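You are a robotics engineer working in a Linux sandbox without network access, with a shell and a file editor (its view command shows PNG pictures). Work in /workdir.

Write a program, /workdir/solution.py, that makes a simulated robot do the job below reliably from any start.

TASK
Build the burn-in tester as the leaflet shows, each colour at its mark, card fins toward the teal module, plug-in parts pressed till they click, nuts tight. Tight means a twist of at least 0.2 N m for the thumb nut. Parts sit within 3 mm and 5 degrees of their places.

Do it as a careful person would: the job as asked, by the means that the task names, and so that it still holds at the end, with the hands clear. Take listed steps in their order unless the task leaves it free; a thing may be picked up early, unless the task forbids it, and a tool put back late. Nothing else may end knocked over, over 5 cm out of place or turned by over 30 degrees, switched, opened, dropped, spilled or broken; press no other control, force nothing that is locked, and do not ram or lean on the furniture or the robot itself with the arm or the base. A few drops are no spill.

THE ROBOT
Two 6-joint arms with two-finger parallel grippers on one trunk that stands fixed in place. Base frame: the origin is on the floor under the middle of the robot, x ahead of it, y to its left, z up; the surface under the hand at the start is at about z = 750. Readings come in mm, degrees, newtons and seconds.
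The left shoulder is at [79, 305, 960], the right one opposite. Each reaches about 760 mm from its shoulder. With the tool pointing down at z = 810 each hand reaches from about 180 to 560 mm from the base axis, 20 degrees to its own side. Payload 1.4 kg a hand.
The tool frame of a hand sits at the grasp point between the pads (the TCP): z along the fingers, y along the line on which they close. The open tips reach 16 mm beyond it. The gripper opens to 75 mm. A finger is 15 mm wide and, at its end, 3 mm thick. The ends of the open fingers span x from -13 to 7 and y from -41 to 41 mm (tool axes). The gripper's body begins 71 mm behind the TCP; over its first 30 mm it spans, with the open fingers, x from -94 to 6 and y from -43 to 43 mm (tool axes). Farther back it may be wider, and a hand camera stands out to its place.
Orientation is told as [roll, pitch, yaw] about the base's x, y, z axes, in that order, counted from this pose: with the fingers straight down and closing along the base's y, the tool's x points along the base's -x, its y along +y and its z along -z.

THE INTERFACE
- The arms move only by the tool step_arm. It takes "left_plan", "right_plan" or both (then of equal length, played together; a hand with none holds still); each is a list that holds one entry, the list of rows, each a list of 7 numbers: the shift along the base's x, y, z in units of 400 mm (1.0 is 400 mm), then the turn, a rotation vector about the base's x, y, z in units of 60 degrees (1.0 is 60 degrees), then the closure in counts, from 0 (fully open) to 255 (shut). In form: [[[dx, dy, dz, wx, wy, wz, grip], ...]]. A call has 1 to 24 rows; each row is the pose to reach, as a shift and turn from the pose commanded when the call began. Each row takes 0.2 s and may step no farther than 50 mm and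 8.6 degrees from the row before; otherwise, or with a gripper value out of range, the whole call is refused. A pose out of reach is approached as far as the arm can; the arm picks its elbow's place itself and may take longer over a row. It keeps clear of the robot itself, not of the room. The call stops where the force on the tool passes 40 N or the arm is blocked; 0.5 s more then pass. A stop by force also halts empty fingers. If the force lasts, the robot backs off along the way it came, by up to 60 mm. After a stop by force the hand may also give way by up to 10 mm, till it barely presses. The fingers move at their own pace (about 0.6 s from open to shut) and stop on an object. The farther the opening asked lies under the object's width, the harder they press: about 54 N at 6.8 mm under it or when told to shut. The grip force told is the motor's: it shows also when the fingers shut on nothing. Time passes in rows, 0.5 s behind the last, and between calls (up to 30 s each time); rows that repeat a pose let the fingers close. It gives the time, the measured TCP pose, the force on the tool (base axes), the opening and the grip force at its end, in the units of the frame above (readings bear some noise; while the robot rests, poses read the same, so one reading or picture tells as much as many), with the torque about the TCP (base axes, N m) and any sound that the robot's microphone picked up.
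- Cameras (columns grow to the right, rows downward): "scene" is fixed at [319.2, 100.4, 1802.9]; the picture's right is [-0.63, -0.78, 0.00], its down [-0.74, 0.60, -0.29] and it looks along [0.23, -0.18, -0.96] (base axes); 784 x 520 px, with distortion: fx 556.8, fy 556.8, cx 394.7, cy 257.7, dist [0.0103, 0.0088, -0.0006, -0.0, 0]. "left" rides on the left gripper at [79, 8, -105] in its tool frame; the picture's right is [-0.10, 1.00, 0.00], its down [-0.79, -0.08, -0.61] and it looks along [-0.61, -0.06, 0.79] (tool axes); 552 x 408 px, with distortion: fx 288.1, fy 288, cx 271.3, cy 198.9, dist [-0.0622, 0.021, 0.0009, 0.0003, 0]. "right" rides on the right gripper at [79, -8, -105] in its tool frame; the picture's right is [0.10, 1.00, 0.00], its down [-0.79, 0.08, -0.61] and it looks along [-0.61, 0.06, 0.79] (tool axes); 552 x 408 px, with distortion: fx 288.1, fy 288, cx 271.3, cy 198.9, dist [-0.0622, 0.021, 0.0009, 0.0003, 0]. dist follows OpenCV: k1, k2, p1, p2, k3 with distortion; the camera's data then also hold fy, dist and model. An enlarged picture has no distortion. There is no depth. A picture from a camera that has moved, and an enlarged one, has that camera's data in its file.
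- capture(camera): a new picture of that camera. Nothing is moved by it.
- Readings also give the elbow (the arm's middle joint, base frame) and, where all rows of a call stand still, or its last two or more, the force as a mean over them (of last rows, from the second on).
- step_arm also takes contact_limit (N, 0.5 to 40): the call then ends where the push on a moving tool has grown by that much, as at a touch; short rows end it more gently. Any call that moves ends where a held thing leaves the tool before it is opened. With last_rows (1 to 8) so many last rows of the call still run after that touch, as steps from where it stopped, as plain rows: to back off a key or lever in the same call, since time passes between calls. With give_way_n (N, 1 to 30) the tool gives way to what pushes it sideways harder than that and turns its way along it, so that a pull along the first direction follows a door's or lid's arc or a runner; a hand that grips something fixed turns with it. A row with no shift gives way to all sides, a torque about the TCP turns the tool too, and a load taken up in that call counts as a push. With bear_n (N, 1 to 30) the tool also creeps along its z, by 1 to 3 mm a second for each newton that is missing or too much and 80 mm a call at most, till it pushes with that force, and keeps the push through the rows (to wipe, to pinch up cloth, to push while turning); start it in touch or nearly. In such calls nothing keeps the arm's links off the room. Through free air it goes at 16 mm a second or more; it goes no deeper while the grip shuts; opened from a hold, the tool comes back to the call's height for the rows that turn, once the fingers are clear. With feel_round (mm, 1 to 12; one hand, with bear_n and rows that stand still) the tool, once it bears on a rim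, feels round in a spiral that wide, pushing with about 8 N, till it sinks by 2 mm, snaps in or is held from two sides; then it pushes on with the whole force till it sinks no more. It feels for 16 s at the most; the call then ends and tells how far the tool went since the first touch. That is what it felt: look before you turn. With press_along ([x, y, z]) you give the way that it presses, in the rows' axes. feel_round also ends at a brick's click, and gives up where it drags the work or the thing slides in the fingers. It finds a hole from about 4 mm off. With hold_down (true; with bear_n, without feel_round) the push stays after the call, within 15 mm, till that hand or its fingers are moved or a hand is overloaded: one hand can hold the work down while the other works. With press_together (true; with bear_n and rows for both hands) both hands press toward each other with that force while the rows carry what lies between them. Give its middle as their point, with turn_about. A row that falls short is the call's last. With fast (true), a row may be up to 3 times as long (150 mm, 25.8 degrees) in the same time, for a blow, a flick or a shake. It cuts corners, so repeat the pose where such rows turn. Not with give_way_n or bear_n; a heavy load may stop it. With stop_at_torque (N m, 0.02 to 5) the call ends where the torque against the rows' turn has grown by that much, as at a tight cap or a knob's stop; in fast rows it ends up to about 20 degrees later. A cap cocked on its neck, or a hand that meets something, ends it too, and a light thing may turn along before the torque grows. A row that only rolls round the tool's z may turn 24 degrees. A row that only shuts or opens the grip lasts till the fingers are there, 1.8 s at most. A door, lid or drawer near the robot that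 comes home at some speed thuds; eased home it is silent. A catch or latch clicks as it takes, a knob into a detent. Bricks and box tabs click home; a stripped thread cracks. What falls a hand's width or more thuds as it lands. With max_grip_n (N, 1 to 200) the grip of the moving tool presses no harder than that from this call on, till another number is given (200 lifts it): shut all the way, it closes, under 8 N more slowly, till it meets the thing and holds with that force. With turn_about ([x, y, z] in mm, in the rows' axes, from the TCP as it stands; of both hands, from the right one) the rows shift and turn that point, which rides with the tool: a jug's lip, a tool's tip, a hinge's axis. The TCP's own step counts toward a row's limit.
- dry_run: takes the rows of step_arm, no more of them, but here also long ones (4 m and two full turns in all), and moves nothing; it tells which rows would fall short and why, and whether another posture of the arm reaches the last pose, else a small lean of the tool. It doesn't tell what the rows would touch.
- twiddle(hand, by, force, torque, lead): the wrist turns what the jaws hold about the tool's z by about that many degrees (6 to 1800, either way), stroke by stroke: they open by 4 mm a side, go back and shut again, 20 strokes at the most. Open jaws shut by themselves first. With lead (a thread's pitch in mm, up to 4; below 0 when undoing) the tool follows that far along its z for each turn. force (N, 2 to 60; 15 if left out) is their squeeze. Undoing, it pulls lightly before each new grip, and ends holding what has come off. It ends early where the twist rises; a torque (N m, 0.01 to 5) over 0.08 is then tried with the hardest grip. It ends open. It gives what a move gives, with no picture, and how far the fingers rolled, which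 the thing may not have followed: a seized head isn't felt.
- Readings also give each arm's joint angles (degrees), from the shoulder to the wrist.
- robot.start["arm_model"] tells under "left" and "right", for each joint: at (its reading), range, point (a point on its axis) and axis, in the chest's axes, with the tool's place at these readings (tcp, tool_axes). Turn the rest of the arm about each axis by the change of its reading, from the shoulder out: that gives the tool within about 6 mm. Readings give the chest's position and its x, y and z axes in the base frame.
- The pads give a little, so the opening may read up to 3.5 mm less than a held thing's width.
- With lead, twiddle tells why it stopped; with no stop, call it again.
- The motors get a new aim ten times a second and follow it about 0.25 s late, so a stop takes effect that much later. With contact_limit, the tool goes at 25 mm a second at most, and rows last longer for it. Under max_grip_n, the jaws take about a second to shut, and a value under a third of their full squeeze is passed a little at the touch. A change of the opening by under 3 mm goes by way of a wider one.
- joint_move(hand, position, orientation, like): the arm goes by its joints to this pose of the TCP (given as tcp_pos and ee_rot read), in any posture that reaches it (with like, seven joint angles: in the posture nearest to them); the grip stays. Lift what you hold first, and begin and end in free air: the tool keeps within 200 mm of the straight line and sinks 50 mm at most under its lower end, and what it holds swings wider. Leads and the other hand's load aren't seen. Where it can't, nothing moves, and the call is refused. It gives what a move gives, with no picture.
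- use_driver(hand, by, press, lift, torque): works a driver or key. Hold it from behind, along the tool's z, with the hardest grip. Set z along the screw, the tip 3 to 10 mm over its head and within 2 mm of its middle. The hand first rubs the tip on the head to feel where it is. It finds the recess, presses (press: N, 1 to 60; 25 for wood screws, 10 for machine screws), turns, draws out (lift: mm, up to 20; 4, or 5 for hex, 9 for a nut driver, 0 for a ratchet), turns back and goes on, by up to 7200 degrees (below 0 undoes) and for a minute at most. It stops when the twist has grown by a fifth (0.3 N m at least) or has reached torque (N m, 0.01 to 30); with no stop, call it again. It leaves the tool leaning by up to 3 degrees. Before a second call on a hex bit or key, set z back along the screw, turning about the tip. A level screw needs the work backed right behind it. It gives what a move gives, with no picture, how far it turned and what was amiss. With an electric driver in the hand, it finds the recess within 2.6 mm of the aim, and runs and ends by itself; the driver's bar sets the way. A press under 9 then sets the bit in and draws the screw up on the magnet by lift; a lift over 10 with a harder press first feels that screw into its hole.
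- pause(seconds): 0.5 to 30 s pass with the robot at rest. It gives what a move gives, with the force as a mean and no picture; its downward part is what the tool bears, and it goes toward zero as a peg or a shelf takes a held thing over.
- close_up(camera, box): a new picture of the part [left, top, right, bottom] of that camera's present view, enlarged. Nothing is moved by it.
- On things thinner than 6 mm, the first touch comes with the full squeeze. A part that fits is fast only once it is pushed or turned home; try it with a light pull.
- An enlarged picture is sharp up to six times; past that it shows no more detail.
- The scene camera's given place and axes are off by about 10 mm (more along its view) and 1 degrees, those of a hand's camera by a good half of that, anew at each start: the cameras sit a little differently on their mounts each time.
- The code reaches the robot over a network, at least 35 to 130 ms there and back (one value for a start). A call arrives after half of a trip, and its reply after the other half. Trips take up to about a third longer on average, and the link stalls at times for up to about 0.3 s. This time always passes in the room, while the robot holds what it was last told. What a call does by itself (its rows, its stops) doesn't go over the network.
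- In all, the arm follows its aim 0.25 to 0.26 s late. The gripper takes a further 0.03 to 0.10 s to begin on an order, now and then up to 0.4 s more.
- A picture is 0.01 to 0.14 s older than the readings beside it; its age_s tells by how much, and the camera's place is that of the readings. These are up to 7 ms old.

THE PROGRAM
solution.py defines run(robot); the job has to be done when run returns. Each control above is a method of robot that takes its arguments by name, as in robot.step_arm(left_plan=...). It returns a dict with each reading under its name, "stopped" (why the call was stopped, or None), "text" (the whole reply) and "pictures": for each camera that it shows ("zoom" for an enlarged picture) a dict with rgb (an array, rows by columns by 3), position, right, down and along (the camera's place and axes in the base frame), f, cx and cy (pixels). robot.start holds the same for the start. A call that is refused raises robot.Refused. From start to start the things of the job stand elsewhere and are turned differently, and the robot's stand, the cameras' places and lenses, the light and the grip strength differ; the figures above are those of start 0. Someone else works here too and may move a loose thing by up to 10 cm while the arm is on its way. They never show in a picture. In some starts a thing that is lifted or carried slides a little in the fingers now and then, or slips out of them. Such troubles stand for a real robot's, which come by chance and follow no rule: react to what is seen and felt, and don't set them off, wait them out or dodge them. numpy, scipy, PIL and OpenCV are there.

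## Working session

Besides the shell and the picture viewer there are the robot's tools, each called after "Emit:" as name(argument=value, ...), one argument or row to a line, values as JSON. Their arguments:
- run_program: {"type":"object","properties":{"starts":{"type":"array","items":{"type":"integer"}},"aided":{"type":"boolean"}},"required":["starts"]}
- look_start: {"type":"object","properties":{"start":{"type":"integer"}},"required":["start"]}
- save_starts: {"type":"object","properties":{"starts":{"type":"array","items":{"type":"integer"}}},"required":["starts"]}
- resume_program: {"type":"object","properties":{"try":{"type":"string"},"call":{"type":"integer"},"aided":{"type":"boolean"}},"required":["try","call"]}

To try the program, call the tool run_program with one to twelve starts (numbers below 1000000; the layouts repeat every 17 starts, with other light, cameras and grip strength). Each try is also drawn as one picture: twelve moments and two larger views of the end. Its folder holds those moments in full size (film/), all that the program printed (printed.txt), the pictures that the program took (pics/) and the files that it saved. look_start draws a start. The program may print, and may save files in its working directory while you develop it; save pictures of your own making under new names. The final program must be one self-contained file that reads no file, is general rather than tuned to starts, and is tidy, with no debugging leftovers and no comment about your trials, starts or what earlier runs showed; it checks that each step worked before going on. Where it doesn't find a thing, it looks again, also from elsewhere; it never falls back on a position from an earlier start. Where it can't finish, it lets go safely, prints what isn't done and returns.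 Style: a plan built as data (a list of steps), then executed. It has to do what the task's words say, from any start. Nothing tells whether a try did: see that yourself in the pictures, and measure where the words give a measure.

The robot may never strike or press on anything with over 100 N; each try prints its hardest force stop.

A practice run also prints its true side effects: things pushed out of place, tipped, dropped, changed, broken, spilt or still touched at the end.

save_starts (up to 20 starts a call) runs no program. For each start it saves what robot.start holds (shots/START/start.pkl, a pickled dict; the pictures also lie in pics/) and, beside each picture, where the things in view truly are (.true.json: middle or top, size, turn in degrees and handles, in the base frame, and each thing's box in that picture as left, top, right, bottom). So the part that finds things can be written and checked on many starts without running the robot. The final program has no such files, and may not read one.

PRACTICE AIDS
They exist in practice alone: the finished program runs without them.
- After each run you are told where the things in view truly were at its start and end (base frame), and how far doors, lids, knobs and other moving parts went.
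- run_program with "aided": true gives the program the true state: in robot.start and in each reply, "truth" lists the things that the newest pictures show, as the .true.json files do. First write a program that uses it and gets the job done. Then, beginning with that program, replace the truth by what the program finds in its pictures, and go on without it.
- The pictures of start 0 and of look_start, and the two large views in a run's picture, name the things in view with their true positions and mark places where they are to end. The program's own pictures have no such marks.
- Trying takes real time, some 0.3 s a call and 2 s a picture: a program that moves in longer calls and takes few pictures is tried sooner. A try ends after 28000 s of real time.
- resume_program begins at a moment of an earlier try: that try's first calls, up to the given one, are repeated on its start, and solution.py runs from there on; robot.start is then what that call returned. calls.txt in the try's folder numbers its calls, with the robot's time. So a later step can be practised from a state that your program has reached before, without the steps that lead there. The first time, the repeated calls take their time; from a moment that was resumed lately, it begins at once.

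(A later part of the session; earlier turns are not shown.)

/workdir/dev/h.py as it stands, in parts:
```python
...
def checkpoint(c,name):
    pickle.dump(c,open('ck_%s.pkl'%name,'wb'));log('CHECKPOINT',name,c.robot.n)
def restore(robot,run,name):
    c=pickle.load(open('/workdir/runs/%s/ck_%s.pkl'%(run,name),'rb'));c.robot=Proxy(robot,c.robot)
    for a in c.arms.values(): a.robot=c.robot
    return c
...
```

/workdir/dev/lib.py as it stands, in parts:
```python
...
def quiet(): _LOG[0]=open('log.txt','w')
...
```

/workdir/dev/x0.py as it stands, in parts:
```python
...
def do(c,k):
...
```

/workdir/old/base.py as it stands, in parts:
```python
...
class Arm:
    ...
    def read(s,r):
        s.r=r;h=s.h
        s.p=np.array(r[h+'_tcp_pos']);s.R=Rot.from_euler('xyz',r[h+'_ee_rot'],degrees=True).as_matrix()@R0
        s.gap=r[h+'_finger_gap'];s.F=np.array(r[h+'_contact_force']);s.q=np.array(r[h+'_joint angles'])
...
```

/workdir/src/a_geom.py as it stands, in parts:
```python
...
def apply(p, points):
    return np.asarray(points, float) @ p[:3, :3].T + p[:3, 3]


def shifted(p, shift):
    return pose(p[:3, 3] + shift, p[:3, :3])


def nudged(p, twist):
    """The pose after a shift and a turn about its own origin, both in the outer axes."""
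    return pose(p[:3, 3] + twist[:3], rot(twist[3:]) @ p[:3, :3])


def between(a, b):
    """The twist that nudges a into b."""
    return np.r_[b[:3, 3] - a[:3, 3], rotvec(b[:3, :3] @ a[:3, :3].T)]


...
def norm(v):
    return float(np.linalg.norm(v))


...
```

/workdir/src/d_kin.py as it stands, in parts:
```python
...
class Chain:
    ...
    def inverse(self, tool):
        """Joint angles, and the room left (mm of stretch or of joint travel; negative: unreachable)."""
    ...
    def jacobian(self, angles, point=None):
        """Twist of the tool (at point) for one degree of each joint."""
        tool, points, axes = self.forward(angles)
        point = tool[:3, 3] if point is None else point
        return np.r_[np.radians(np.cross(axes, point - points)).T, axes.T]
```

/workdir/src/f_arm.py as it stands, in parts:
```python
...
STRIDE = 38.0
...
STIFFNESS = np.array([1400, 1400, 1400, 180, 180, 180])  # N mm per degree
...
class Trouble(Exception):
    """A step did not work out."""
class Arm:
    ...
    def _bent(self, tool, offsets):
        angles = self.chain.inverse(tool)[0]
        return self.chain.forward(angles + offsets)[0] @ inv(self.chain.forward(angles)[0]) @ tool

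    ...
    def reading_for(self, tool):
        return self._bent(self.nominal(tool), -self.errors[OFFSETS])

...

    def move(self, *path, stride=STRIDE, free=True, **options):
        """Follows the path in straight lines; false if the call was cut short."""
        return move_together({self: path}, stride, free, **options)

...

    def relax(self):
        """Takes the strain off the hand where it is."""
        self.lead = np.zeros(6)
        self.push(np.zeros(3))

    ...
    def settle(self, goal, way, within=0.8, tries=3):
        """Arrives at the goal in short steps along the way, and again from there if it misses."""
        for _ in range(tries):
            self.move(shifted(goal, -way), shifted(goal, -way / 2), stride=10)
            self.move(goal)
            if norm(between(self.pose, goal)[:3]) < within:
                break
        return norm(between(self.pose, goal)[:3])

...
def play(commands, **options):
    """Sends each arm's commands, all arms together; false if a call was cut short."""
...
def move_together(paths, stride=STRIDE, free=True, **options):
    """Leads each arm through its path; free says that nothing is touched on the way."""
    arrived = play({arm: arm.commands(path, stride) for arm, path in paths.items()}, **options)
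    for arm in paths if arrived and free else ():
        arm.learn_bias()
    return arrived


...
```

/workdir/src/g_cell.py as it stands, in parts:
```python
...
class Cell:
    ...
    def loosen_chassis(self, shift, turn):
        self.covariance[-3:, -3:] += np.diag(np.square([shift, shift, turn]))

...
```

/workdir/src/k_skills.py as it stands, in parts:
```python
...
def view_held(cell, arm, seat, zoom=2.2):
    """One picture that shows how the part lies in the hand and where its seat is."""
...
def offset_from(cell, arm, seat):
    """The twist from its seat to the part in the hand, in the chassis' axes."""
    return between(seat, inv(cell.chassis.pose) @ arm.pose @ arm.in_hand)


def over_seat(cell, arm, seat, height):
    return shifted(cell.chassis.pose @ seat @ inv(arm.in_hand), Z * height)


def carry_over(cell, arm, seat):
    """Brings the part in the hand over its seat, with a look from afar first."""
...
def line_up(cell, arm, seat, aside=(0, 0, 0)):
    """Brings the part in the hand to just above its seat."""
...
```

```bash
cd /workdir; cat src/k_skills.py; cat dev/h.py dev/x0.py dev/show.py; cat solution.py | head -50
```

```text
# ---------------------------------------------------------------- picking and placing

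RESTING = (4, 4, 1.2, 0.4, 0.4, 3)


def upright(place, height):
    """The pose without its lean, kept in place at that height."""
    level = rot(Z * yaw_of(place))
    return pose(apply(place, Z * height) - Z * height, level)


def inspect(cell, arm, part):
    """Measures a resting part with the hand camera; its holder and neighbours there follow."""
    lean = 2.0 if part.kind in ('card', 'fuse') else 0.0
    for margin, doubt in ((16, 1), (45, 3)):
        view = arm.look(part.corners(margin))
        covariance = scatter(np.multiply(RESTING, (doubt, doubt, 1, 1, 1, doubt))) + scatter((0, 0, 0, lean, lean / 2, 0), part.pose)
        fit = search_shape([view], part.shape, part.pose, covariance, cell.bodies(part))
        log('inspect', part.name, arm.side, fit.share, fit.count, between(part.pose, fit.pose))
        keep('inspect ' + part.name, view, arm, bodies=[(part.shape, fit.pose)], guess=part.pose, others=cell.bodies(part))
        if fit.share > 0.5:
            place = upright(fit.pose, part.grips[0][1])
            for thing in cell.things:
                if part.holder and part.holder in (thing, thing.holder) and thing is not part:
                    thing.pose = place @ inv(part.pose) @ thing.pose
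            part.pose = place
            return
    raise Trouble(f'the {part.name} is not where it was')


def pick(cell, part, grasp):
    """Looks at the part, takes it and lifts it clear."""
    arm = grasp.arm
    arm.opening = grasp.opening
    arm.travel(part.pose @ grasp.pose @ pose(-Z * STANDOFF))
    inspect(cell, arm, part)
    goal = part.pose @ grasp.pose
    for back in (30, 20):
        arm.move(goal @ pose(-Z * (back + 10)), goal @ pose(-Z * back), stride=12)
    log(' near', between(goal @ pose(-Z * 20), arm.pose))
    arm.move(goal, stride=7)
    log(' at', between(goal, arm.pose))
    if norm(between(goal, arm.pose)[:3]) > 1.5:
        arm.settle(goal, 8 * goal[:3, 2], 1.5, 2)
    arm.grip(0)
    log(' gripped', between(goal, arm.pose), arm.gap)
    if not -3.5 < arm.gap - grasp.width < 1.5:
        raise Trouble(f'the fingers missed the {part.name}')
    nominal = inv(grasp.pose)
    slide = (apply(inv(arm.pose) @ part.pose @ grasp.pose, PAD) - PAD) * (1, 0, 1)
    arm.held, arm.in_hand = part, shifted(nominal, slide)
    part.pose, part.holder = None, None
    arm.move(shifted(arm.pose, Z * 28), stride=7, free=False)


def view_held(cell, arm, seat, zoom=2.2):
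    """One picture that shows how the part lies in the hand and where its seat is."""
    part = arm.held
    guess = arm.pose @ arm.in_hand
    view = arm.look(np.r_[apply(guess, part.shape.corners), apply(cell.chassis.pose @ seat, CUBE * (45, 45, 5))], zoom)
    guess, pads = arm.pose @ arm.in_hand, arm.pose @ pose(PAD)
    fit = search_shape([view], part.shape, guess, scatter((1.0, 0.3, 1.0, 0.4, 0.4, 0.4), guess, pads), cell.bodies())
    log(' in hand', fit.share, fit.count, between(arm.in_hand, inv(arm.pose) @ fit.pose))
    if fit.share > 0.8:
        arm.in_hand = inv(arm.pose) @ fit.pose
    found = cell.sight_chassis(arm, view, cell.bodies(cell.chassis) + [(part.shape, arm.pose @ arm.in_hand)])
    keep('held ' + part.name, view, arm, bodies=[(part.shape, arm.pose @ arm.in_hand), cell.chassis.body], guess=guess, others=cell.bodies(cell.chassis))
    return found


def offset_from(cell, arm, seat):
    """The twist from its seat to the part in the hand, in the chassis' axes."""
    return between(seat, inv(cell.chassis.pose) @ arm.pose @ arm.in_hand)


def over_seat(cell, arm, seat, height):
    return shifted(cell.chassis.pose @ seat @ inv(arm.in_hand), Z * height)


def carry_over(cell, arm, seat):
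    """Brings the part in the hand over its seat, with a look from afar first."""
    over = arm.raised(over_seat(cell, arm, seat, arm.held.entry))
    arm.travel(arm.raised(shifted(over, -80 * over[:3, 2] * (1, 1, 0))))
    if not view_held(cell, arm, seat, 1.2):
        raise Trouble('the chassis is not where it was')
    arm.move(arm.raised(over_seat(cell, arm, seat, arm.held.entry)), over_seat(cell, arm, seat, arm.held.entry + 25), stride=25)


def line_up(cell, arm, seat, aside=(0, 0, 0)):
    """Brings the part in the hand to just above its seat."""
    entry = arm.held.entry
    arm.move(over_seat(cell, arm, seat, entry + 16), over_seat(cell, arm, seat, entry + 11), stride=10)
    log(' low', offset_from(cell, arm, seat))
    view_held(cell, arm, seat)
    arm.settle(shifted(over_seat(cell, arm, seat, entry + 3), aside), -Z * 7, 1.0)
    log(' settled', offset_from(cell, arm, seat))


def lower(cell, arm, seat, aside=(0, 0, 0)):
    """Lowers the part into its guides; false if it catches on the way."""
    for height in np.arange(arm.held.entry - 7, 2, -9):
        arm.move(shifted(over_seat(cell, arm, seat, height), aside), stride=3.5, free=False)
        log(' in', height, offset_from(cell, arm, seat), arm.force)
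        if offset_from(cell, arm, seat)[2] > height + 5:
            return False
    arm.move(shifted(over_seat(cell, arm, seat, 0), aside), stride=3, free=False)
    log(' down', offset_from(cell, arm, seat), arm.force, arm.clicks)
    return True


def press_home(cell, arm, seat):
    """Presses the part harder and harder; true once it clicks."""
    clicks = arm.clicks
    if lower(cell, arm, seat):
        for force in (9, 15, 21):
            pressed = arm.push(-Z * force)
            log(' press', offset_from(cell, arm, seat), arm.force, arm.clicks - clicks)
            if not pressed or arm.clicks > clicks:
                break
    arm.relax()
    cell.loosen_chassis(1.0, 0.3)
    log(' unloaded', offset_from(cell, arm, seat), arm.force)
    return arm.clicks > clicks


def plug_in(cell, arm, seat):
    carry_over(cell, arm, seat)
    for _ in range(3):
        line_up(cell, arm, seat)
        if press_home(cell, arm, seat):
            return True
        arm.move(shifted(arm.pose, Z * (arm.held.entry + 22 - offset_from(cell, arm, seat)[2])), stride=7, free=False)
    raise Trouble(f'the {arm.held.name} did not click in')


def let_go(arm, width, spare=7):
    part, place = arm.held, arm.pose @ arm.in_hand
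    arm.grip(min(OPEN, width + spare))
    arm.held, part.pose = None, place
    log(' opened', between(place, arm.pose @ arm.in_hand))
    arm.move(arm.pose @ pose(-Z * 20), arm.pose @ pose(-Z * STANDOFF), stride=14)


def check_seated(cell, arm, part, seat):
    """How the part sits, measured from where the hand is."""
    part.pose = cell.chassis.pose @ seat
    view = arm.look(part.corners(30), 2.2)
    cell.sight_chassis(arm, view, cell.bodies(cell.chassis))
    part.pose = cell.chassis.pose @ seat
    fit = search_shape([view], part.shape, part.pose, scatter((0.5, 0.5, 2, 2, 2, 1)), cell.bodies(part))
    log(' SEATED', part.name, fit.share, between(part.pose, fit.pose))
    keep('seated ' + part.name, view, arm, bodies=[(part.shape, fit.pose), cell.chassis.body], guess=part.pose, others=cell.bodies(cell.chassis, part))
from lib import *
import lib,os,re
class Proxy:
    """counts calls, writes every call to trace.txt"""
    def __init__(s,robot,n=0): s.r=robot;s.n=n;s.start=robot.start;s.Refused=robot.Refused;s.f=open('trace.txt','w');s.last=robot.start;s.truth=robot.start.get('truth')
    def __getattr__(s,name):
        if name.startswith('__'): raise AttributeError(name)
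        def call(**kw):
            s.n+=1
            o={k:(v if not k.endswith('_plan') else '%d rows to %s'%(len(v[0]),np.round(np.array(v[0][-1])*(400,400,400,60,60,60,1),1).tolist())) for k,v in kw.items()}
            try: r=getattr(s.r,name)(**kw)
            except Exception as e: s.f.write('%d %s %s REFUSED %s\n'%(s.n,name,o,e));s.f.flush();raise
            t=' | '.join(l for l in r.get('text','').split('\n') if not re.match(r'(left_|right_|chest|time|truth|left joints|right joints|stops so far)',l) and 'centre' not in l)
            h='left' if 'left_plan' in kw or kw.get('hand')=='left' else 'right'
            if h+'_tcp_pos' in r and name not in('capture','close_up'): t='t%.1f %s %s F%s T%s g%s/%s '%(r['time'],r[h+'_tcp_pos'],r[h+'_ee_rot'],r[h+'_contact_force'],r[h+'_torque'],r[h+'_finger_gap'],r[h+'_finger_force'])+t;s.last=r
            else: t=''
            if r.get('truth'): s.truth=r['truth']
            s.f.write('%d %s %s -> %s\n'%(s.n,name,o,t[:700]));s.f.flush();return r
        return call
    def __reduce__(s): return (int,(s.n,))
def checkpoint(c,name):
    pickle.dump(c,open('ck_%s.pkl'%name,'wb'));log('CHECKPOINT',name,c.robot.n)
def restore(robot,run,name):
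    c=pickle.load(open('/workdir/runs/%s/ck_%s.pkl'%(run,name),'rb'));c.robot=Proxy(robot,c.robot)
    for a in c.arms.values(): a.robot=c.robot
    return c
def from_truth(c,truth):
    H,P=c.holders,c.parts
    name={'retaining bar':'retaining bar','fan cartridge':'fan','plug-in relay':'relay','power module':'grey module','network module':'teal module'}
    for t in truth:
        n=name.get(t['name']) or t['name'].split()[0]+' '+t['name'].split()[-1]
        q=[p for p in P if p.name==n and p.pose is None]
        if q: q[0].pose=flat(*t['centre'][:2],t['yaw']+90,t['foot_top_z'][0])
    K=lambda k:[p for p in P if p.kind==k and p.pose is not None]
    def mid(ps): return flat(*np.mean([p.pose[:2,3] for p in ps],0),yaw_of(ps[0].pose))
    H[0].pose=mid(K('card'));H[1].pose=mid(K('fan'));H[3].pose=mid(K('bar'));H[2].pose=mid([p for p in K('fuse') if p.paint=='purple'])@pose((0,18,0))
    fs=[p for p in P if p.kind=='fuse']
    for k,col in enumerate(('orange','purple','orange','orange','purple')):
        p=[f for f in fs if f.paint==col][0];fs.remove(p);p.pose=H[2].pose@pose((0,72-36*k,4))
from h import *
from fitboard import coarse
def reachable(a,p,yaw,tilt=0,room=15):
    while tilt<60 and a.room(pose(p,aim(yaw,tilt)))<room: tilt+=2
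    return pose(p,aim(yaw,tilt))
def begin(robot,sides=('right','left')):
    c=Cell(Proxy(robot));A=c.arms
    both(c,{s:A[s].sweep(A[s].pose,PARKED[s]) for s in A})
    v=c.overview();g=coarse(v);from_truth(c,c.robot.truth);v=c.overview(apply(g,c.chassis.shape.corners))
    f=fit_shape([v],c.chassis.shape,coarse(v),scatter((10,10,20,2,2,3)),search=12,reaches=(8,6,4,3,2))
    c.chassis.pose=flat(*f.pose[:2,3],yaw_of(f.pose));B=c.chassis.pose
    for s in sides:
        a=A[s];k=1 if s=='left' else -1
        for i,(d,yaw,tilt) in enumerate((((-190,k*110,140),-k*35,5),((-130,k*20,130),k*10,25),((-70,k*130,150),-k*60,25))):
            a.travel(reachable(a,apply(B,d),yaw,tilt))
            if i==0: a.find_fingers()
            c.sight_chassis(a,a.look(),[])
        a.travel(PARKED[s])
    c.scene.pose=c.chassis.pose@inv(f.pose)@c.scene.pose
    log('chassis',between(flat(0,0),c.chassis.pose))
    return c
def pull(c,goal):
    A=c.arms;B=c.chassis.pose;G={}
    for s,(x,y) in zip(('left','right'),POSTS):
        a=A[s];G[s]=reachable(a,apply(B,(x,y,68)),-10*np.sign(y),30,12);log(s,'tilt',180-lean_of(G[s]));a.opening=40
        a.travel(G[s]@pose((0,0,-45)));c.sight_chassis(a,a.look(),[])
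    B0=B;B=c.chassis.pose
    for s in G: G[s]=B@inv(B0)@G[s]
    both(c,{s:[G[s]] for s in G},stride=15);both(c,{s:[G[s]] for s in G})
    for s in G: log('at post',between(A[s].pose,G[s]));A[s].opening=0
    both(c,{s:[A[s].pose] for s in G});log('gaps',A['left'].gap,A['right'].gap)
    tw=between(B,goal);n=int(norm(tw[:3])/12)+1
    ok=both(c,{s:[nudged(B,tw*(k+1)/n)@inv(B)@G[s] for k in range(n)] for s in G},free=False)
    for s in G: log('pulled',ok,between(A[s].pose,goal@inv(B)@G[s]),A[s].force);A[s].opening=40
    both(c,{s:[A[s].pose] for s in G})
    both(c,{s:[A[s].pose@pose((0,0,-50))] for s in G})
    c.chassis.pose=goal;c.loosen_chassis(8,2)
    for s in G: c.sight_chassis(A[s],A[s].look(),[])
    log('chassis',between(goal,c.chassis.pose))
    for s in G: A[s].travel(PARKED[s])
SEATS=seats_for(CARD_PAINTS,FUSE_PAINTS,MODULE_PAINTS)
def both(c,paths,**k): return move_together({c.arms[s]:p for s,p in paths.items()},**k)
def choose(c,kind,paint,seat):
    A=list(c.arms.values());goal=c.chassis.pose@seat
    R=[(p,*best_grasp(grasps_of(p,A),[(p.pose,25,None),(goal,p.entry+25,7)],c.bodies(p))) for p in c.parts if p.kind==kind and p.paint==paint and p.seat is None]
    return min(R,key=lambda r:r[2])[:2]
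def do(c,k):
    kind,paint,seat=SEATS[k];p,g=choose(c,kind,paint,seat)
    if g is None: log('NO GRASP',k,kind);return
    a=g.arm;log('== ',k,p.name,a.side,g.width,g.tilt)
    for o in c.arms.values():
        if o is not a and norm(between(o.pose,PARKED[o.side])[:3])>30: o.travel(PARKED[o.side])
    pick(c,p,g);ok=plug_in(c,a,seat);let_go(a,g.width);p.seat=seat;check_seated(c,a,p,seat)
    for q in c.parts:
        if q.seat is not None: q.pose=c.chassis.pose@q.seat
    T=[t for t in c.robot.truth if norm(np.array(t['centre'])-apply(p.pose,p.shape.middle))<22]
    log(' RESULT',ok,[(t['name'],t['centre'],t['yaw'],t['tilt']) for t in T])
def say(a): return ' | '.join(l for l in a.text.split('\n') if not re.match(r'(left_|right_|chest|time|truth|left joints|right joints|stops so far)',l) and 'centre' not in l)[:300]
def probe(c,a,seat,asides,depth=5):
    e=a.held.entry
    for d in asides:
        d=np.r_[d,0];a.move(over_seat(c,a,seat,e+10),stride=10);a.settle(shifted(over_seat(c,a,seat,e+3),d),-Z*6,1.,2);o=offset_from(c,a,seat)
        a.move(shifted(over_seat(c,a,seat,e-4),d),stride=3,free=False);o1=offset_from(c,a,seat);a.push(-Z*4,shifted(over_seat(c,a,seat,e-4),d));o2=offset_from(c,a,seat)
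        log('probe',d[:2],o[:3],o1[:3],o2[:3],a.force,a.clicks)
        if a.clicks>probe.c0: return
        a.relax();a.move(shifted(a.pose,Z*(e+12-offset_from(c,a,seat)[2])),stride=6,free=False)
def feel(c,a,seat,d,**kw):
    e=a.held.entry;d=np.r_[d,0];a.move(over_seat(c,a,seat,e+10),stride=10);view_held(c,a,seat);a.settle(shifted(over_seat(c,a,seat,e+3),d),-Z*6,1.,2);log('feel from',offset_from(c,a,seat))
    a.move(shifted(over_seat(c,a,seat,e-2),d),stride=3,free=False)
    play({a:[a.command]*3},press_along=[0,0,-1],**kw);log('felt',offset_from(c,a,seat),a.force,say(a))
    play({a:[shifted(a.command,-Z*4*k) for k in(1,2,3)]},contact_limit=1);log('reset',offset_from(c,a,seat),a.force,say(a))
from h import *
run=sys.argv[1];pre=sys.argv[2] if len(sys.argv)>2 else '';sel=eval('np.s_['+sys.argv[3]+']') if len(sys.argv)>3 else np.s_[:]
V=[v for v in views_of(run) if re.search(pre,v.tag)][sel];ims=[]
for v in V:
    im=draw(v,v.d.get('bodies',[]),flip=True);cv2.putText(im,v.tag,(3,14),0,.5,(0,255,255),1);ims.append(im)
mont(ims,cols=min(3,len(ims)) if len(ims)!=4 else 2,w=520 if len(ims)>4 or len(ims)==3 else 700)
import sys;sys.path.insert(0,'/workdir/dev')
from x0 import *
def run(robot):
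    quiet();c=restore(robot,'013_start0','4');a=c.arms['left']
    for k in (5,6,7):
        kind,paint,seat=SEATS[k];p,g=choose(c,kind,paint,seat);pick(c,p,g);carry_over(c,a,seat);line_up(c,a,seat);checkpoint(c,'h%d'%k);probe.c0=a.clicks
        if k==6: probe(c,a,seat,[(0,0),(0,1.5),(0,-1.5),(2,0),(-2,0),(0,3)])
        if a.clicks==probe.c0: feel(c,a,seat,{5:(2,2),6:(0,3),7:(3,0)}[k],bear_n=16,feel_round=5)
        if a.clicks==probe.c0: a.relax();a.move(shifted(a.pose,Z*(p.entry+22-offset_from(c,a,seat)[2])),stride=6,free=False);line_up(c,a,seat);press_home(c,a,seat)
        if a.clicks==probe.c0: return
        let_go(a,g.width);p.seat=seat;check_seated(c,a,p,seat)
```

```bash
cd /workdir; cat dev/lib.py dev/devlog.py dev/feas.py dev/fitboard.py dev/sv1.py dev/mont.py; ls shots shots/0 shots/0/pics
```

```text
import os,glob,sys,pickle,time
for _f in sorted(glob.glob('/workdir/src/*.py')): exec(compile(open(_f).read(),_f,'exec'))
exec(open('/workdir/dev/devlog.py').read())
np.set_printoptions(precision=2,suppress=True,linewidth=200)
from mont import mont
def load(s,run='006'): return pickle.load(open(f'/workdir/runs/{run}_start{s}/log.pkl','rb'))['log']
def draw(view,bodies,scale=1,gamma=.7,im=None,flip=False,crop=None):
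    im=cv2.resize((255*(view.rgb/255.)**gamma).astype(np.uint8)[...,::-1],None,fx=scale,fy=scale,interpolation=cv2.INTER_CUBIC)
    for k,(s,p) in enumerate(bodies):
        e=Edges(view,s,p,[b for j,b in enumerate(bodies) if j!=k],limit=9000)
        if not e.count: continue
        px,n=e.locate(p)
        for q,nn,pa in zip(px,n,e.painted):
            t=nn[::-1]*(1,-1);c=(q+.5)*scale-.5
            cv2.line(im,tuple(((c-t*1.2)*16).astype(int)),tuple(((c+t*1.2)*16).astype(int)),(0,0,255) if pa else (255,255,0),1,cv2.LINE_AA,4)
    if crop is not None: im=im[int(crop[1]*scale):int(crop[3]*scale),int(crop[0]*scale):int(crop[2]*scale)]
    return cv2.rotate(im,cv2.ROTATE_180) if flip else im
def tune(make,par,data,free=None,iters=3,fixed=(),spread=(20,20,20,4,4,4),reach=3,pw=.3):
    """data: list of [view,pose,others]; bundle-adjusts shape parameters"""
    par=dict(par);names=[k for k in (free or par) if k not in fixed]
    for it in range(iters):
        S=make(par);alts=[]
        for k in names:
            q=dict(par);q[k]+=1e-3;alts.append(make(q))
        H=np.eye(len(names)+1)*pw;g=np.zeros(len(names)+1);rs=[]
        for d in data:
            v,p=d[0],d[1];oth=d[2] if len(d)>2 else ()
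            sp=d[3] if len(d)>3 else spread
            f=fit_shape([v],S,p,sp,oth,reaches=(3,2,2));p=d[1]=f.pose
            e=Edges(v,S,p,oth,limit=9000)
            if e.count<8: continue
            e.learn_colours(p);px,n,off,w=e.measure(p,reach);Jp=e.slopes(p,n)
            eye=apply(inv(p),v.pose[:3,3]);base=S.outline(eye)[0];cols=[]
            for a in alts:
                o=a.outline(eye)[0]
                cols.append((((o-base)[e.index]@p[:3,:3].T)*Jp[:,:3]).sum(1)/1e-3 if len(o)==len(base) else np.zeros(e.count))
            Jq=np.array(cols+[np.sign(e.step.sum(1))*0]).T
            w=w/(1+(off/1.)**2);rs.append(np.sqrt((w*off**2).sum()/w.sum()))
            A=Jp.T@(Jp*w[:,None])+np.diag(1/np.maximum(sp,1e-3)**2);B=Jq.T@(Jp*w[:,None])
            H+=Jq.T@(Jq*w[:,None])-B@np.linalg.solve(A,B.T);g+=Jq.T@(w*off)-B@np.linalg.solve(A,Jp.T@(w*off))
        x=np.linalg.solve(H,g)
        for k,dx in zip(names,x): par[k]+=float(np.clip(dx*1.3,-.8,.8))
    print('rms',np.round(rs,2));print({k:round(v,2) for k,v in par.items()})
    return par
def tool_of(r,h): return pose(r[h+'_tcp_pos'],Rotation.from_euler('xyz',r[h+'_ee_rot'],degrees=True).as_matrix()@DOWN)
KEPT=[]
def keep(tag,view,arm=None,**kw):
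    os.makedirs('kept',exist_ok=True)
    KEPT.append(dict(tag=tag,rgb=view.rgb,f=view.f,centre=view.centre,pose=view.pose.copy(),blind=view.blind,tool=arm and arm.pose,side=arm and arm.side,gap=arm and arm.gap,**kw));pickle.dump(KEPT[-1],open('kept/%03d.pkl'%(len(KEPT)-1),'wb'));KEPT[-1]=None;return view
def dump(**kw): pickle.dump(dict(log=KEPT,**kw),open('log.pkl','wb'))
def unkeep(d):
    p=d['pose'];v=View(dict(rgb=d['rgb'],f=d['f'],cx=d['centre'][0],cy=d['centre'][1],position=p[:3,3],right=p[:3,0],down=p[:3,1],along=p[:3,2]));v.blind=d['blind'];v.d=d;v.tag=d['tag'];return v
def views_of(run,pre=''): return [unkeep(d) for d in (pickle.load(open(f,'rb')) for f in sorted(glob.glob(f'/workdir/runs/{run}/kept/*.pkl'))) if d['tag'].startswith(pre)]
def pic(v,g=.7): return (255*(v.rgb/255.)**g).astype(np.uint8)[::-1,::-1,::-1]
def quiet(): _LOG[0]=open('log.txt','w')
def truth_things(r):
    out=[]
    for t in r['truth']:
        n=t['name'];c=t['centre'];p=flat(c[0],c[1],t['yaw']+90,t['foot_top_z'][0]);w=n.split()[0]
        s={'retaining':bar_shape,'fan':fan_shape,'plug-in':relay_shape,'network':lambda:module_shape('teal'),'power':lambda:module_shape('grey')}.get(w)
        s=s() if s else card_shape(w) if 'card' in n else fuse_shape(w) if 'fuse' in n else None
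        if s: out.append(Thing(n,s,p))
    return out
def tune2(make,par,data,fixed=(),reaches=(10,8,6,5,4,3,3,2),pw=.15,cap=1.5):
    """data: [view,pose,others,spread,anchor]; priors stay anchored"""
    par=dict(par);names=[k for k in par if k not in fixed]
    for reach in reaches:
        S=make(par);alts=[make({**par,k:par[k]+1e-3}) for k in names]
        H=np.eye(len(names))*pw;g=np.zeros(len(names));rs=[];back=[]
        for d in data:
            v,p,oth,sp,anchor=d;e=Edges(v,S,p,oth,limit=9000)
            if e.count<8: continue
            if reach<5: e.learn_colours(p)
            px,n,off,w=e.measure(p,reach);Jp=e.slopes(p,n)
            eye=apply(inv(p),v.pose[:3,3]);base=S.outline(eye)[0];cols=[]
            for a in alts:
                o=a.outline(eye)[0]
                cols.append((((o-base)[e.index]@p[:3,:3].T)*Jp[:,:3]).sum(1)/1e-3 if len(o)==len(base) else np.zeros(e.count))
            Jq=np.array(cols).T;w=w/(1+(off/(reach/2.5))**2);rs.append(np.sqrt((w*off**2).sum()/w.sum()));w=w/(1+w.sum()/100)
            P=np.diag(1/np.maximum(sp,1e-3)**2);A=Jp.T@(Jp*w[:,None])+P;B=Jq.T@(Jp*w[:,None]);b=Jp.T@(w*off)-P@between(anchor,p)
            H+=Jq.T@(Jq*w[:,None])-B@np.linalg.solve(A,B.T);g+=Jq.T@(w*off)-B@np.linalg.solve(A,b);back.append((d,A,B,b))
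        x=np.clip(np.linalg.solve(H,g),-cap,cap)
        for k,dx in zip(names,x): par[k]+=float(dx)
        for d,A,B,b in back: d[1]=nudged(d[1],np.linalg.solve(A,b-B.T@x))
    print('rms',np.round(rs,2));print({k:round(v,2) for k,v in par.items()})
    return par
import time as _time
_T0=_time.time()
def _fmt(a):
    if isinstance(a,np.ndarray): return '['+' '.join('%.1f'%v for v in a.ravel())+']'
    if isinstance(a,(float,np.floating)): return '%.2f'%a
    return str(a)
_LOG=[None]
def log(*a):
    s='%4.0f '%(_time.time()-_T0)+' '.join(map(_fmt,a))
    if _LOG[0] is None: print(s)
    else: _LOG[0].write(s+'\n');_LOG[0].flush()
from lib import *
LAY=pickle.load(open('/workdir/dev/layouts.pkl','rb'))
def world(s):
    st=pickle.load(open(f'/workdir/shots/{s}/start.pkl','rb'))
    class R: start=st
    c=Cell(R);H,P=c.holders,c.parts;L=LAY[s];c.chassis.pose=L['chassis']
    name={'retaining bar':'retaining bar','fan cartridge':'fan','plug-in relay':'relay','power module':'grey module','network module':'teal module'}
    for t in L['things']:
        n=name.get(t['name']) or t['name'].split()[0]+' '+t['name'].split()[-1]
        q=[p for p in P if p.name==n and p.pose is None]
        if q: q[0].pose=flat(*t['centre'][:2],t['yaw']+90,t['foot_top_z'][0])
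    for p,n in zip([p for p in P if p.kind=='nut'],L['nuts']): p.pose=flat(*n)
    K=lambda k:[p for p in P if p.kind==k and p.pose is not None]
    def mid(ps): return flat(*np.mean([p.pose[:2,3] for p in ps],0),yaw_of(ps[0].pose))
    H[0].pose=mid(K('card'));H[1].pose=mid(K('fan'));H[3].pose=mid(K('bar'));H[2].pose=mid([p for p in K('fuse') if p.paint=='purple'])@pose((0,18,0))
    fs=[p for p in P if p.kind=='fuse']
    for k,col in enumerate(('orange','purple','orange','orange','purple')):
        p=[f for f in fs if f.paint==col][0];fs.remove(p);p.pose=H[2].pose@pose((0,72-36*k,4))
    return c
if __name__=='__main__':
  for s in range(17):
    c=world(s);c.chassis.pose=flat(410,-40);out=[];A=list(c.arms.values());t=time.time()
    for kind,paint,seat in seats_for(CARD_PAINTS,FUSE_PAINTS,MODULE_PAINTS):
        p=[p for p in c.parts if p.kind==kind and p.paint==paint and p.seat is None][0];goal=c.chassis.pose@seat;B=c.bodies(p)
        g,cost=best_grasp(grasps_of(p,A),[(p.pose,25,None),(goal,p.entry+25,5)],B)
        f=lambda g:'%s%d/%d%s'%(g.arm.side[0],g.width,g.tilt,'c%d'%g.cant if g.cant else '')
        if g: out.append(kind[:2]+':'+f(g))
        else:
            g1,_=best_grasp(grasps_of(p,A,cants=(0,) if kind not in('bar','nut') else (0,-10,10,-20,20,-30,30)),[(p.pose,25,None)],B);g2,_=best_grasp(grasps_of(p,A),[(goal,p.entry+25,5)],B)
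            out.append(kind[:2].upper()+'[%s>%s]'%(f(g1) if g1 else '??',f(g2) if g2 else '??'))
        p.seat=seat;p.pose=goal
    print(s,' '.join(out[:7]+out[11:12]+out[15:]+[o for o in out[7:11]+out[12:15] if '[' in o]),'%.0fs'%(time.time()-t))
from lib import *
par=dict(L=180,W=260,zb=8,pl=174,pw=254,zp=9.6,gx=82.5,gy=122.5,gr=2.5,rx=58,ry=106,rl=19,rw=25.2,rwall=2,rz=14.5,mx=-45,my=106,ml=44.5,mw=25.2,mwall=2,mz=14.5,
 fx=71,fy=36,fl=21.3,fw=67,fwall=3,fz=26,sx=12,sl=53.5,sw=7,swall=2.3,sz=17.6,pitch=26.,dotz=31,dotr=6,
 raf=-25,rat=3,raw=129,raz=42,tf=-18,tz=44,tg=3,tc=2,brb=49,ux=-58,ul=7.2,uw=23,uwall=2.6,uz=16.3,px=12,py=79,pr=6,pz=77,sr=3,stz=98,kx=-75.3,kl=6,kw=24,vx=-66.3,vl=6,vw=16)
def make(p):
    g=type('G',(),p);z=g.zp
    S=[block('steel',0,0,g.L,g.W,(0,g.zb)),block('pcb',0,0,g.pl,g.pw,(g.zb,z))]
    top=(z,z+.05)
    for s in(-1,1):
        S+=[rod('gold',2,(t*g.gx,s*g.gy,0),g.gr,top) for t in(-1,1)]
        S+=frame('black',g.rx,s*g.ry,g.rl,g.rw,g.rwall,(z,g.rz))+frame('black',g.mx,s*g.my,g.ml,g.mw,g.mwall,(z,g.mz))+frame('navy',g.fx,s*g.fy,g.fl,g.fw,g.fwall,(z,g.fz))
        S+=[rod('post',2,(g.px,s*g.py,0),g.pr,(z,g.pz)),rod('steel',2,(g.px,s*g.py,0),g.sr,(g.pz,g.stz)),block('grey' if s>0 else 'teal',g.kx,s*g.my,g.kl,g.kw,top)]
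    S+=[box('navy',(g.raf,g.raf+g.rat),(-g.raw/2,g.raw/2),(z,g.raz)),box('navy',(g.brb-g.rat,g.brb),(-g.raw/2,g.raw/2),(z,g.raz))]
    ys=[g.pitch*k for k in(-2,-1,0,1,2)]
    for a,b in zip([-g.raw/2]+[y+g.tg/2 for y in ys],[y-g.tg/2 for y in ys]+[g.raw/2]):
        for x in((g.raf+g.rat,g.tf),(2*g.sx-g.tf,g.brb-g.rat)):
            S.append(box('navy',x,(a,b),(z,g.tz)))
    for y,c,u in zip(ys,('orange','white','green','yellow','red'),('orange','purple','orange','orange','purple')):
        S+=frame('black',g.sx,y,g.sl,g.sw,g.swall,(z,g.sz))+frame('black',g.ux,y,g.ul,g.uw,g.uwall,(z,g.uz))
        S+=[rod(c,0,(0,y,g.dotz),g.dotr,(g.raf-.05,g.raf)),block(u,g.vx,y,g.vl,g.vw,top)]
    return Shape(S,2.017)
def coarse(view):
    hsv=cv2.cvtColor(view.rgb,cv2.COLOR_RGB2HSV)
    m=((hsv[...,0]>50)&(hsv[...,0]<88)&(hsv[...,1]>70)).astype(np.uint8)
    m=cv2.morphologyEx(m,cv2.MORPH_CLOSE,np.ones((5,5)))
    n,l,st,c=cv2.connectedComponentsWithStats(m)
    v,u=np.nonzero(l==1+np.argmax(st[1:,4]))
    c,sz,a=cv2.minAreaRect(view.on_plane(np.c_[u,v],760)[:,:2].astype(np.float32))
    return flat(*c,wrap(a,90))
if __name__=='__main__':
    S=make(par);data=[];hand=[]
    for s in(0,3,8,11):
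        L=load(s);v=View(L[1]['pic']);g=coarse(v);t=time.time()
        f=fit_shape([v],S,g,(10,10,20,2,2,3),search=12,reaches=(8,6,4,3,2))
        print(s,between(flat(0,0),f.pose),round(f.share,2),f.count,round(time.time()-t,2));data.append([v,f.pose])
        for l in L:
            if l['tag']!='board':continue
            v=View(l['pic']);t=time.time()
            f=fit_shape([v],S,data[-1][1] if 0 else g,(20,20,20,4,4,4),search=40,reaches=(12,9,6,4,3,2))
            print('  ',l['h'],between(flat(0,0),f.pose),round(f.share,2),f.count,round(time.time()-t,2));hand.append([v,f.pose])
    mont([draw(d[0],[(S,d[1])],flip=True) for d in hand[16:22]],cols=3)
    pickle.dump((data,hand),open('board.pkl','wb'))
from feas import *
def groups(c):
    K=lambda k:[p for p in c.parts if p.kind==k];rack,tray,strip,rest=c.holders
    cs=[p for n in('green','orange','red','white','yellow') for p in K('card') if p.paint==n];fs=K('fuse');fs=[fs[i] for i in(1,0,2,4,3)]
    G=[Group(c.chassis,[],'pcb',150,14,60),Group(rack,[(p,pose((0,64-32*k,4))) for k,p in enumerate(cs)],'red',14,68,20),
       Group(strip,[(p,pose((0,72-36*k,4))) for k,p in enumerate(fs)],'purple',8,20,80),
       Group(rest,[(K('bar')[0],pose((0,0,12)))],'grey',22,20,80),Group(tray,[(p,pose((0,y,4))) for p,y in zip(K('fan'),(48,-48))],'dark',45,30,70)]
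    return G+[Group(p,[],LOOKS[p.paint],24,p.shape.high[2]-5,14) for k in('module','relay','nut') for p in K(k)]
if __name__=='__main__':
  for s in range(17):
    c=world(s);v=c.scene;v.pose=LAY[s]['camera'];t=time.time();maps=colour_maps(v);out=[];true={t:t.pose for t in c.things}
    for g in groups(c):
        sc,p=g.search(v,maps)
        if p is None: out.append('%s:none'%g.lead.name[:4]);continue
        e=min((between(true[t],p) for t in c.things if t.name==g.lead.name),key=lambda e:norm(e[:2]))
        out.append('%.2f/%d/%d'%(sc,norm(e[:2]),wrap(e[5],180)));g.place(p);g.erase(v,maps)
    print(s,' '.join('%-11s'%o for o in out),'%.1fs'%(time.time()-t))
import sys,cv2,numpy as np
def mont(files,out='/workdir/pics/m.png',cols=2,w=None):
    ims=[cv2.imread(f) if isinstance(f,str) else f for f in files]
    W=w or max(i.shape[1] for i in ims)
    ims=[cv2.resize(i,(W,int(i.shape[0]*W/i.shape[1])),interpolation=cv2.INTER_AREA if W<i.shape[1] else cv2.INTER_CUBIC) for i in ims]
    H=max(i.shape[0] for i in ims)
    rows=(len(ims)+cols-1)//cols
    M=np.zeros((rows*H,cols*W,3),np.uint8)
    for k,i in enumerate(ims):
        M[(k//cols)*H:(k//cols)*H+i.shape[0],(k%cols)*W:(k%cols+1)*W]=i
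        if isinstance(files[k],str): cv2.putText(M,files[k].split('/')[-1][:-4],((k%cols)*W+3,(k//cols)*H+12),0,.4,(0,255,255),1)
    cv2.imwrite(out,M)
if __name__=='__main__':
    a=sys.argv[1:]
    mont(a[2:],cols=int(a[0]),w=int(a[1]) or None)
shots:
0
1
10
11
12
13
14
15
16
2
3
4
5
6
7
8
9

shots/0:
pics
start.pkl

shots/0/pics:
000_left.json
000_left.png
000_left.true.json
000_right.json
000_right.png
000_right.true.json
000_scene.json
000_scene.png
000_scene.true.json
```

View /workdir/start0/pics/000_scene.png

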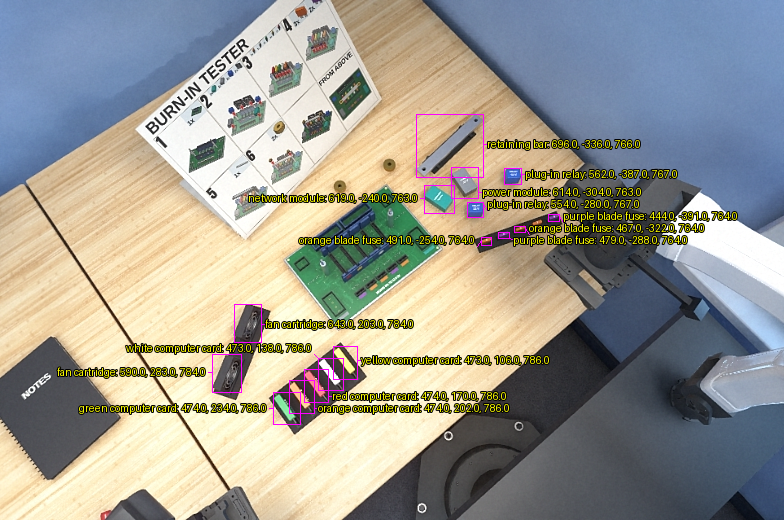

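```bash
cd /workdir/dev; python show.py 013_start0 fan; grep -n "== " -A22 ../runs/013_start0/log.txt | sed -n '/fan/,$p' | cut -c1-130 | head -70
```

```text
103: 232 ==  4 fan left 60 30
104- 239 inspect fan left 1.00 104 [-7.1 1.2 0.0 0.5 0.1 -0.6]
105- 240  near [0.4 1.2 -0.1 0.2 -0.1 0.3]
106- 241  at [-0.3 -0.0 0.6 0.2 0.0 -0.0]
107- 242  gripped [0.2 0.5 0.6 -0.3 0.2 -0.2] 59.30
108- 249  in hand 0.99 132 [-2.4 0.7 0.9 -0.6 -0.2 0.0]
109- 250 left chassis 0.84 286 [-0.0 0.5 0.9 -0.0 0.2 0.1] 1.55
110- 253  low [-1.4 0.0 27.5 0.3 0.1 -0.2]
111- 254  in hand 0.99 83 [-0.1 0.1 0.1 -0.2 -0.1 -0.0]
112- 257 left chassis 0.59 180 [-0.9 -0.4 0.7 -0.0 0.3 -0.0] 3.07
113- 266  settled [2.1 0.3 21.8 0.1 -0.1 0.1]
114- 268  in 9 [1.3 1.1 11.1 -0.1 -0.1 0.1] [9.2 -10.4 0.2]
115- 270  down [0.2 0.6 5.4 -0.2 -0.2 0.0] [-0.4 0.3 3.1] 0
116- 272  press [-3.5 -0.7 -1.6 -0.3 0.2 -0.4] [-6.0 7.4 7.0] 0
117- 273  press [-4.5 -0.4 -5.8 -0.0 0.4 -0.5] [3.3 -4.6 15.8] 1
118- 275  unloaded [0.8 1.0 0.1 -0.5 -0.7 -0.2] [6.2 -7.3 1.6]
119- 276  opened [-2.2 1.2 -3.3 0.2 0.2 -0.1]
120- 280 left chassis 0.57 233 [-0.4 0.2 -0.1 -0.1 -0.3 -0.1] 3.48
121- 280  SEATED fan 0.98 [0.1 0.0 0.6 -1.3 -0.2 -0.1]
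122- 280  RESULT True [('fan cartridge', [485.0, -82.0, 793.0], -91.0, 1)]
123- 280 CHECKPOINT 4 165
124: 280 ==  5 fan left 15 40
125- 284 inspect fan left 1.00 115 [0.1 -1.9 0.4 0.1 0.3 -0.0]
126- 286  near [-0.5 -1.2 0.6 0.1 -0.1 -0.1]
127- 286  at [-0.5 1.1 0.6 -0.2 0.1 0.4]
128- 287  gripped [0.3 1.1 1.1 -0.2 -0.1 0.3] 14.10
129- 293  in hand 0.85 46 [0.1 -0.4 -0.3 0.5 0.3 -0.3]
130- 293 left chassis 0.82 445 [-1.5 -2.4 0.8 -0.3 0.3 -0.2] 3.80
131- 297  low [-0.2 0.1 26.3 -0.0 0.1 -0.0]
132- 299  in hand 0.42 32 [-0.7 1.0 0.3 -0.9 -0.1 0.7]
133- 302 left chassis 0.67 301 [-0.1 -0.6 -0.5 -0.3 0.2 0.1] 3.59
134- 311  settled [0.3 0.5 18.5 0.0 0.2 0.1]
135- 313  in 9 [0.7 -0.0 14.8 -0.6 0.2 0.1] [5.5 -1.2 0.7]
136- 315  unloaded [1.3 1.1 15.5 -0.6 0.2 0.2] [1.6 -0.5 -0.9]
137- 318  low [2.1 -1.1 28.9 -0.3 -0.7 0.0]
138- 319  in hand 0.76 56 [0.1 -0.8 -0.4 0.8 0.1 -0.6]
139- 320 left chassis 0.72 312 [-1.1 -1.3 -0.5 -0.2 0.1 -0.1] 3.58
140- 323  settled [0.2 -0.8 18.7 -0.3 0.1 -0.0]
141- 324  in 9 [0.6 0.7 14.8 0.2 0.0 0.1] [-1.0 1.4 2.0]
142- 326  unloaded [0.8 1.2 15.3 0.2 0.0 0.2] [-7.7 4.3 -0.7]
143- 329  low [-1.9 0.3 25.7 -0.0 0.1 -0.2]
144- 331  in hand 0.48 30 [0.3 2.9 -1.5 -2.4 0.0 2.2]
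145- 331 left chassis 0.72 326 [-0.4 -0.2 -0.4 -0.1 0.1 -0.1] 1.05
146- 335  settled [-0.2 0.3 18.9 0.3 0.1 -0.1]
```

View /workdir/pics/m.png

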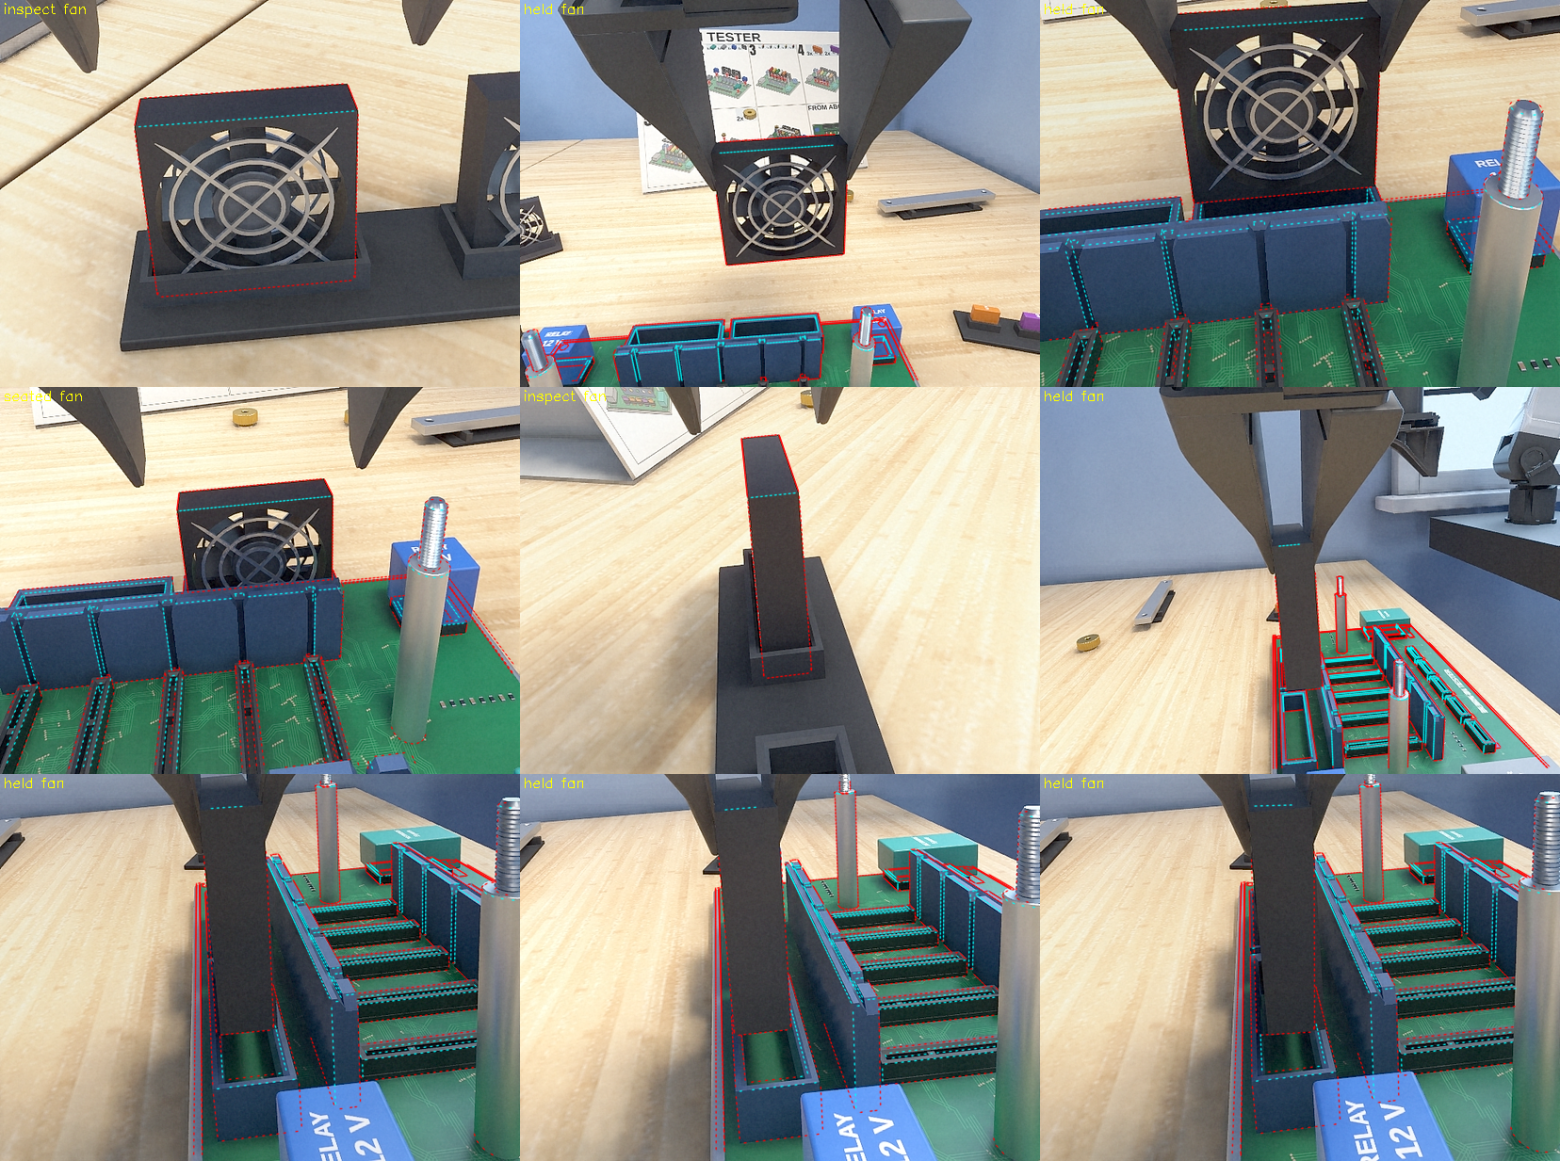

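```bash
cd /workdir; python - <<'E'
import re
s=open('src/k_skills.py').read()
a=s.index('def line_up');b=s.index('def let_go')
new='''def line_up(cell, arm, seat):
    """Brings the part in the hand to a little above its seat and measures it there."""
    entry = arm.held.entry
    arm.move(over_seat(cell, arm, seat, entry + 16), over_seat(cell, arm, seat, entry + 11), stride=10)
    log(' low', offset_from(cell, arm, seat))
    view_held(cell, arm, seat)


def likeliest(arm, missed):
    """Where a seat most likely is, given the offsets at which the part caught on its rim."""
    grid = np.mgrid[-4.8:4.9:0.4, -4.8:4.9:0.4, 0:1].reshape(3, -1).T
    depth = (arm.pose @ arm.camera)[:3, 2] * (1, 1, 0)
    chance = np.exp(-((grid ** 2).sum(1) - 0.55 * (grid @ depth / norm(depth)) ** 2) / 2.4)
    for miss in missed:
        chance *= 1 - 0.92 * np.exp(-(((grid - miss) ** 2).sum(1) / 1.1) ** 2)
    return grid[chance.argmax()]


def lower(cell, arm, seat, aside):
    """Lowers the part into its guides; false if it catches on their rim."""
    entry = arm.held.entry
    if entry > 10:
        arm.move(shifted(over_seat(cell, arm, seat, entry - 5), aside), stride=3, free=False, force=-3 * Z)
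        log(' in', offset_from(cell, arm, seat), arm.force)
        if offset_from(cell, arm, seat)[2] > entry - 4.5:
            return False
    arm.move(shifted(over_seat(cell, arm, seat, 0), aside), stride=3, free=False)
    log(' down', offset_from(cell, arm, seat), arm.force, arm.clicks)
    return True


def press_home(cell, arm, seat):
    """Presses the part harder and harder; true once it clicks."""
    clicks, start = arm.clicks, arm.pose
    for force in (9, 15, 21):
        pressed = arm.push(-Z * force, start)
        log(' press', offset_from(cell, arm, seat), arm.force, arm.clicks - clicks)
        if not pressed or arm.clicks > clicks:
            break
    arm.relax()
    cell.loosen_chassis(1.0, 0.3)
    log(' unloaded', offset_from(cell, arm, seat), arm.force)


def plug_in(cell, arm, seat):
    carry_over(cell, arm, seat)
    entry, clicks, missed, hops = arm.held.entry, arm.clicks, [], 0
    while len(missed) < 16:
        if hops % 4 == 0:
            line_up(cell, arm, seat)
        wanted = likeliest(arm, missed)
        arm.settle(shifted(over_seat(cell, arm, seat, entry + 3), wanted), -Z * 6, 0.7, 3 if not missed else 2)
        aside = (arm.pose @ arm.in_hand - cell.chassis.pose @ seat)[:3, 3] * (1, 1, 0)
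        log(' settled', wanted, offset_from(cell, arm, seat))
        hops += 1
        if lower(cell, arm, seat, aside):
            hops = 0
            if arm.clicks == clicks:
                press_home(cell, arm, seat)
            if arm.clicks > clicks:
                return len(missed)
        missed.append(aside)
        arm.move(shifted(over_seat(cell, arm, seat, entry + 8), aside), stride=6, free=False)
    raise Trouble(f'the {arm.held.name} did not click in')


'''
open('src/k_skills.py','w').write(s[:a]+new+s[b:])
s=open('src/f_arm.py').read()
a=s.index('    def move(self');b=s.index('    def relax')
new='''    def move(self, *path, stride=STRIDE, free=True, force=None, **options):
        """Follows the path in straight lines and ends bearing with the force; false if cut short."""
        if force is None:
            return move_together({self: path}, stride, free, **options)
        commands = self.commands(path, stride)
        return play({self: commands + self.pressing(commands[-1], self.reading_for(path[-1]), force, 2)}, **options)

    def pressing(self, start, reading, force, rows):
        """Commands from start to where the soft joints, held at the reading, bear on the pads with the force."""
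        levers = self.chain.jacobian(self.chain.inverse(reading)[0], apply(reading, PAD))[:3]
        twist = between(start, self._bent(reading, self.bias + self.lead + np.degrees(levers.T @ force) / STIFFNESS))
        return [nudged(start, twist * (k + 1) / rows) for k in range(rows)]

    def push(self, force, goal=None):
        reading = self.reading if goal is None else self.reading_for(goal)
        return play({self: self.pressing(self.command, reading, force, 3)})

'''
s=s[:a]+new+s[b:]
s=s.replace('''            if norm(between(self.pose, goal)[:3]) < within:
                break
        return norm(between(self.pose, goal)[:3])''','''            if norm(between(self.pose, goal)[:3] * (1, 1, 0.4)) < within:
                break''')
open('src/f_arm.py','w').write(s)
E
cat > solution.py <<'E'
import sys;sys.path.insert(0,'/workdir/dev')
from x0 import *
def run(robot):
    quiet();c=restore(robot,'013_start0','4')
    for k in range(5,16):
        do(c,k);checkpoint(c,str(k))
E
```

```text
(no output)
```

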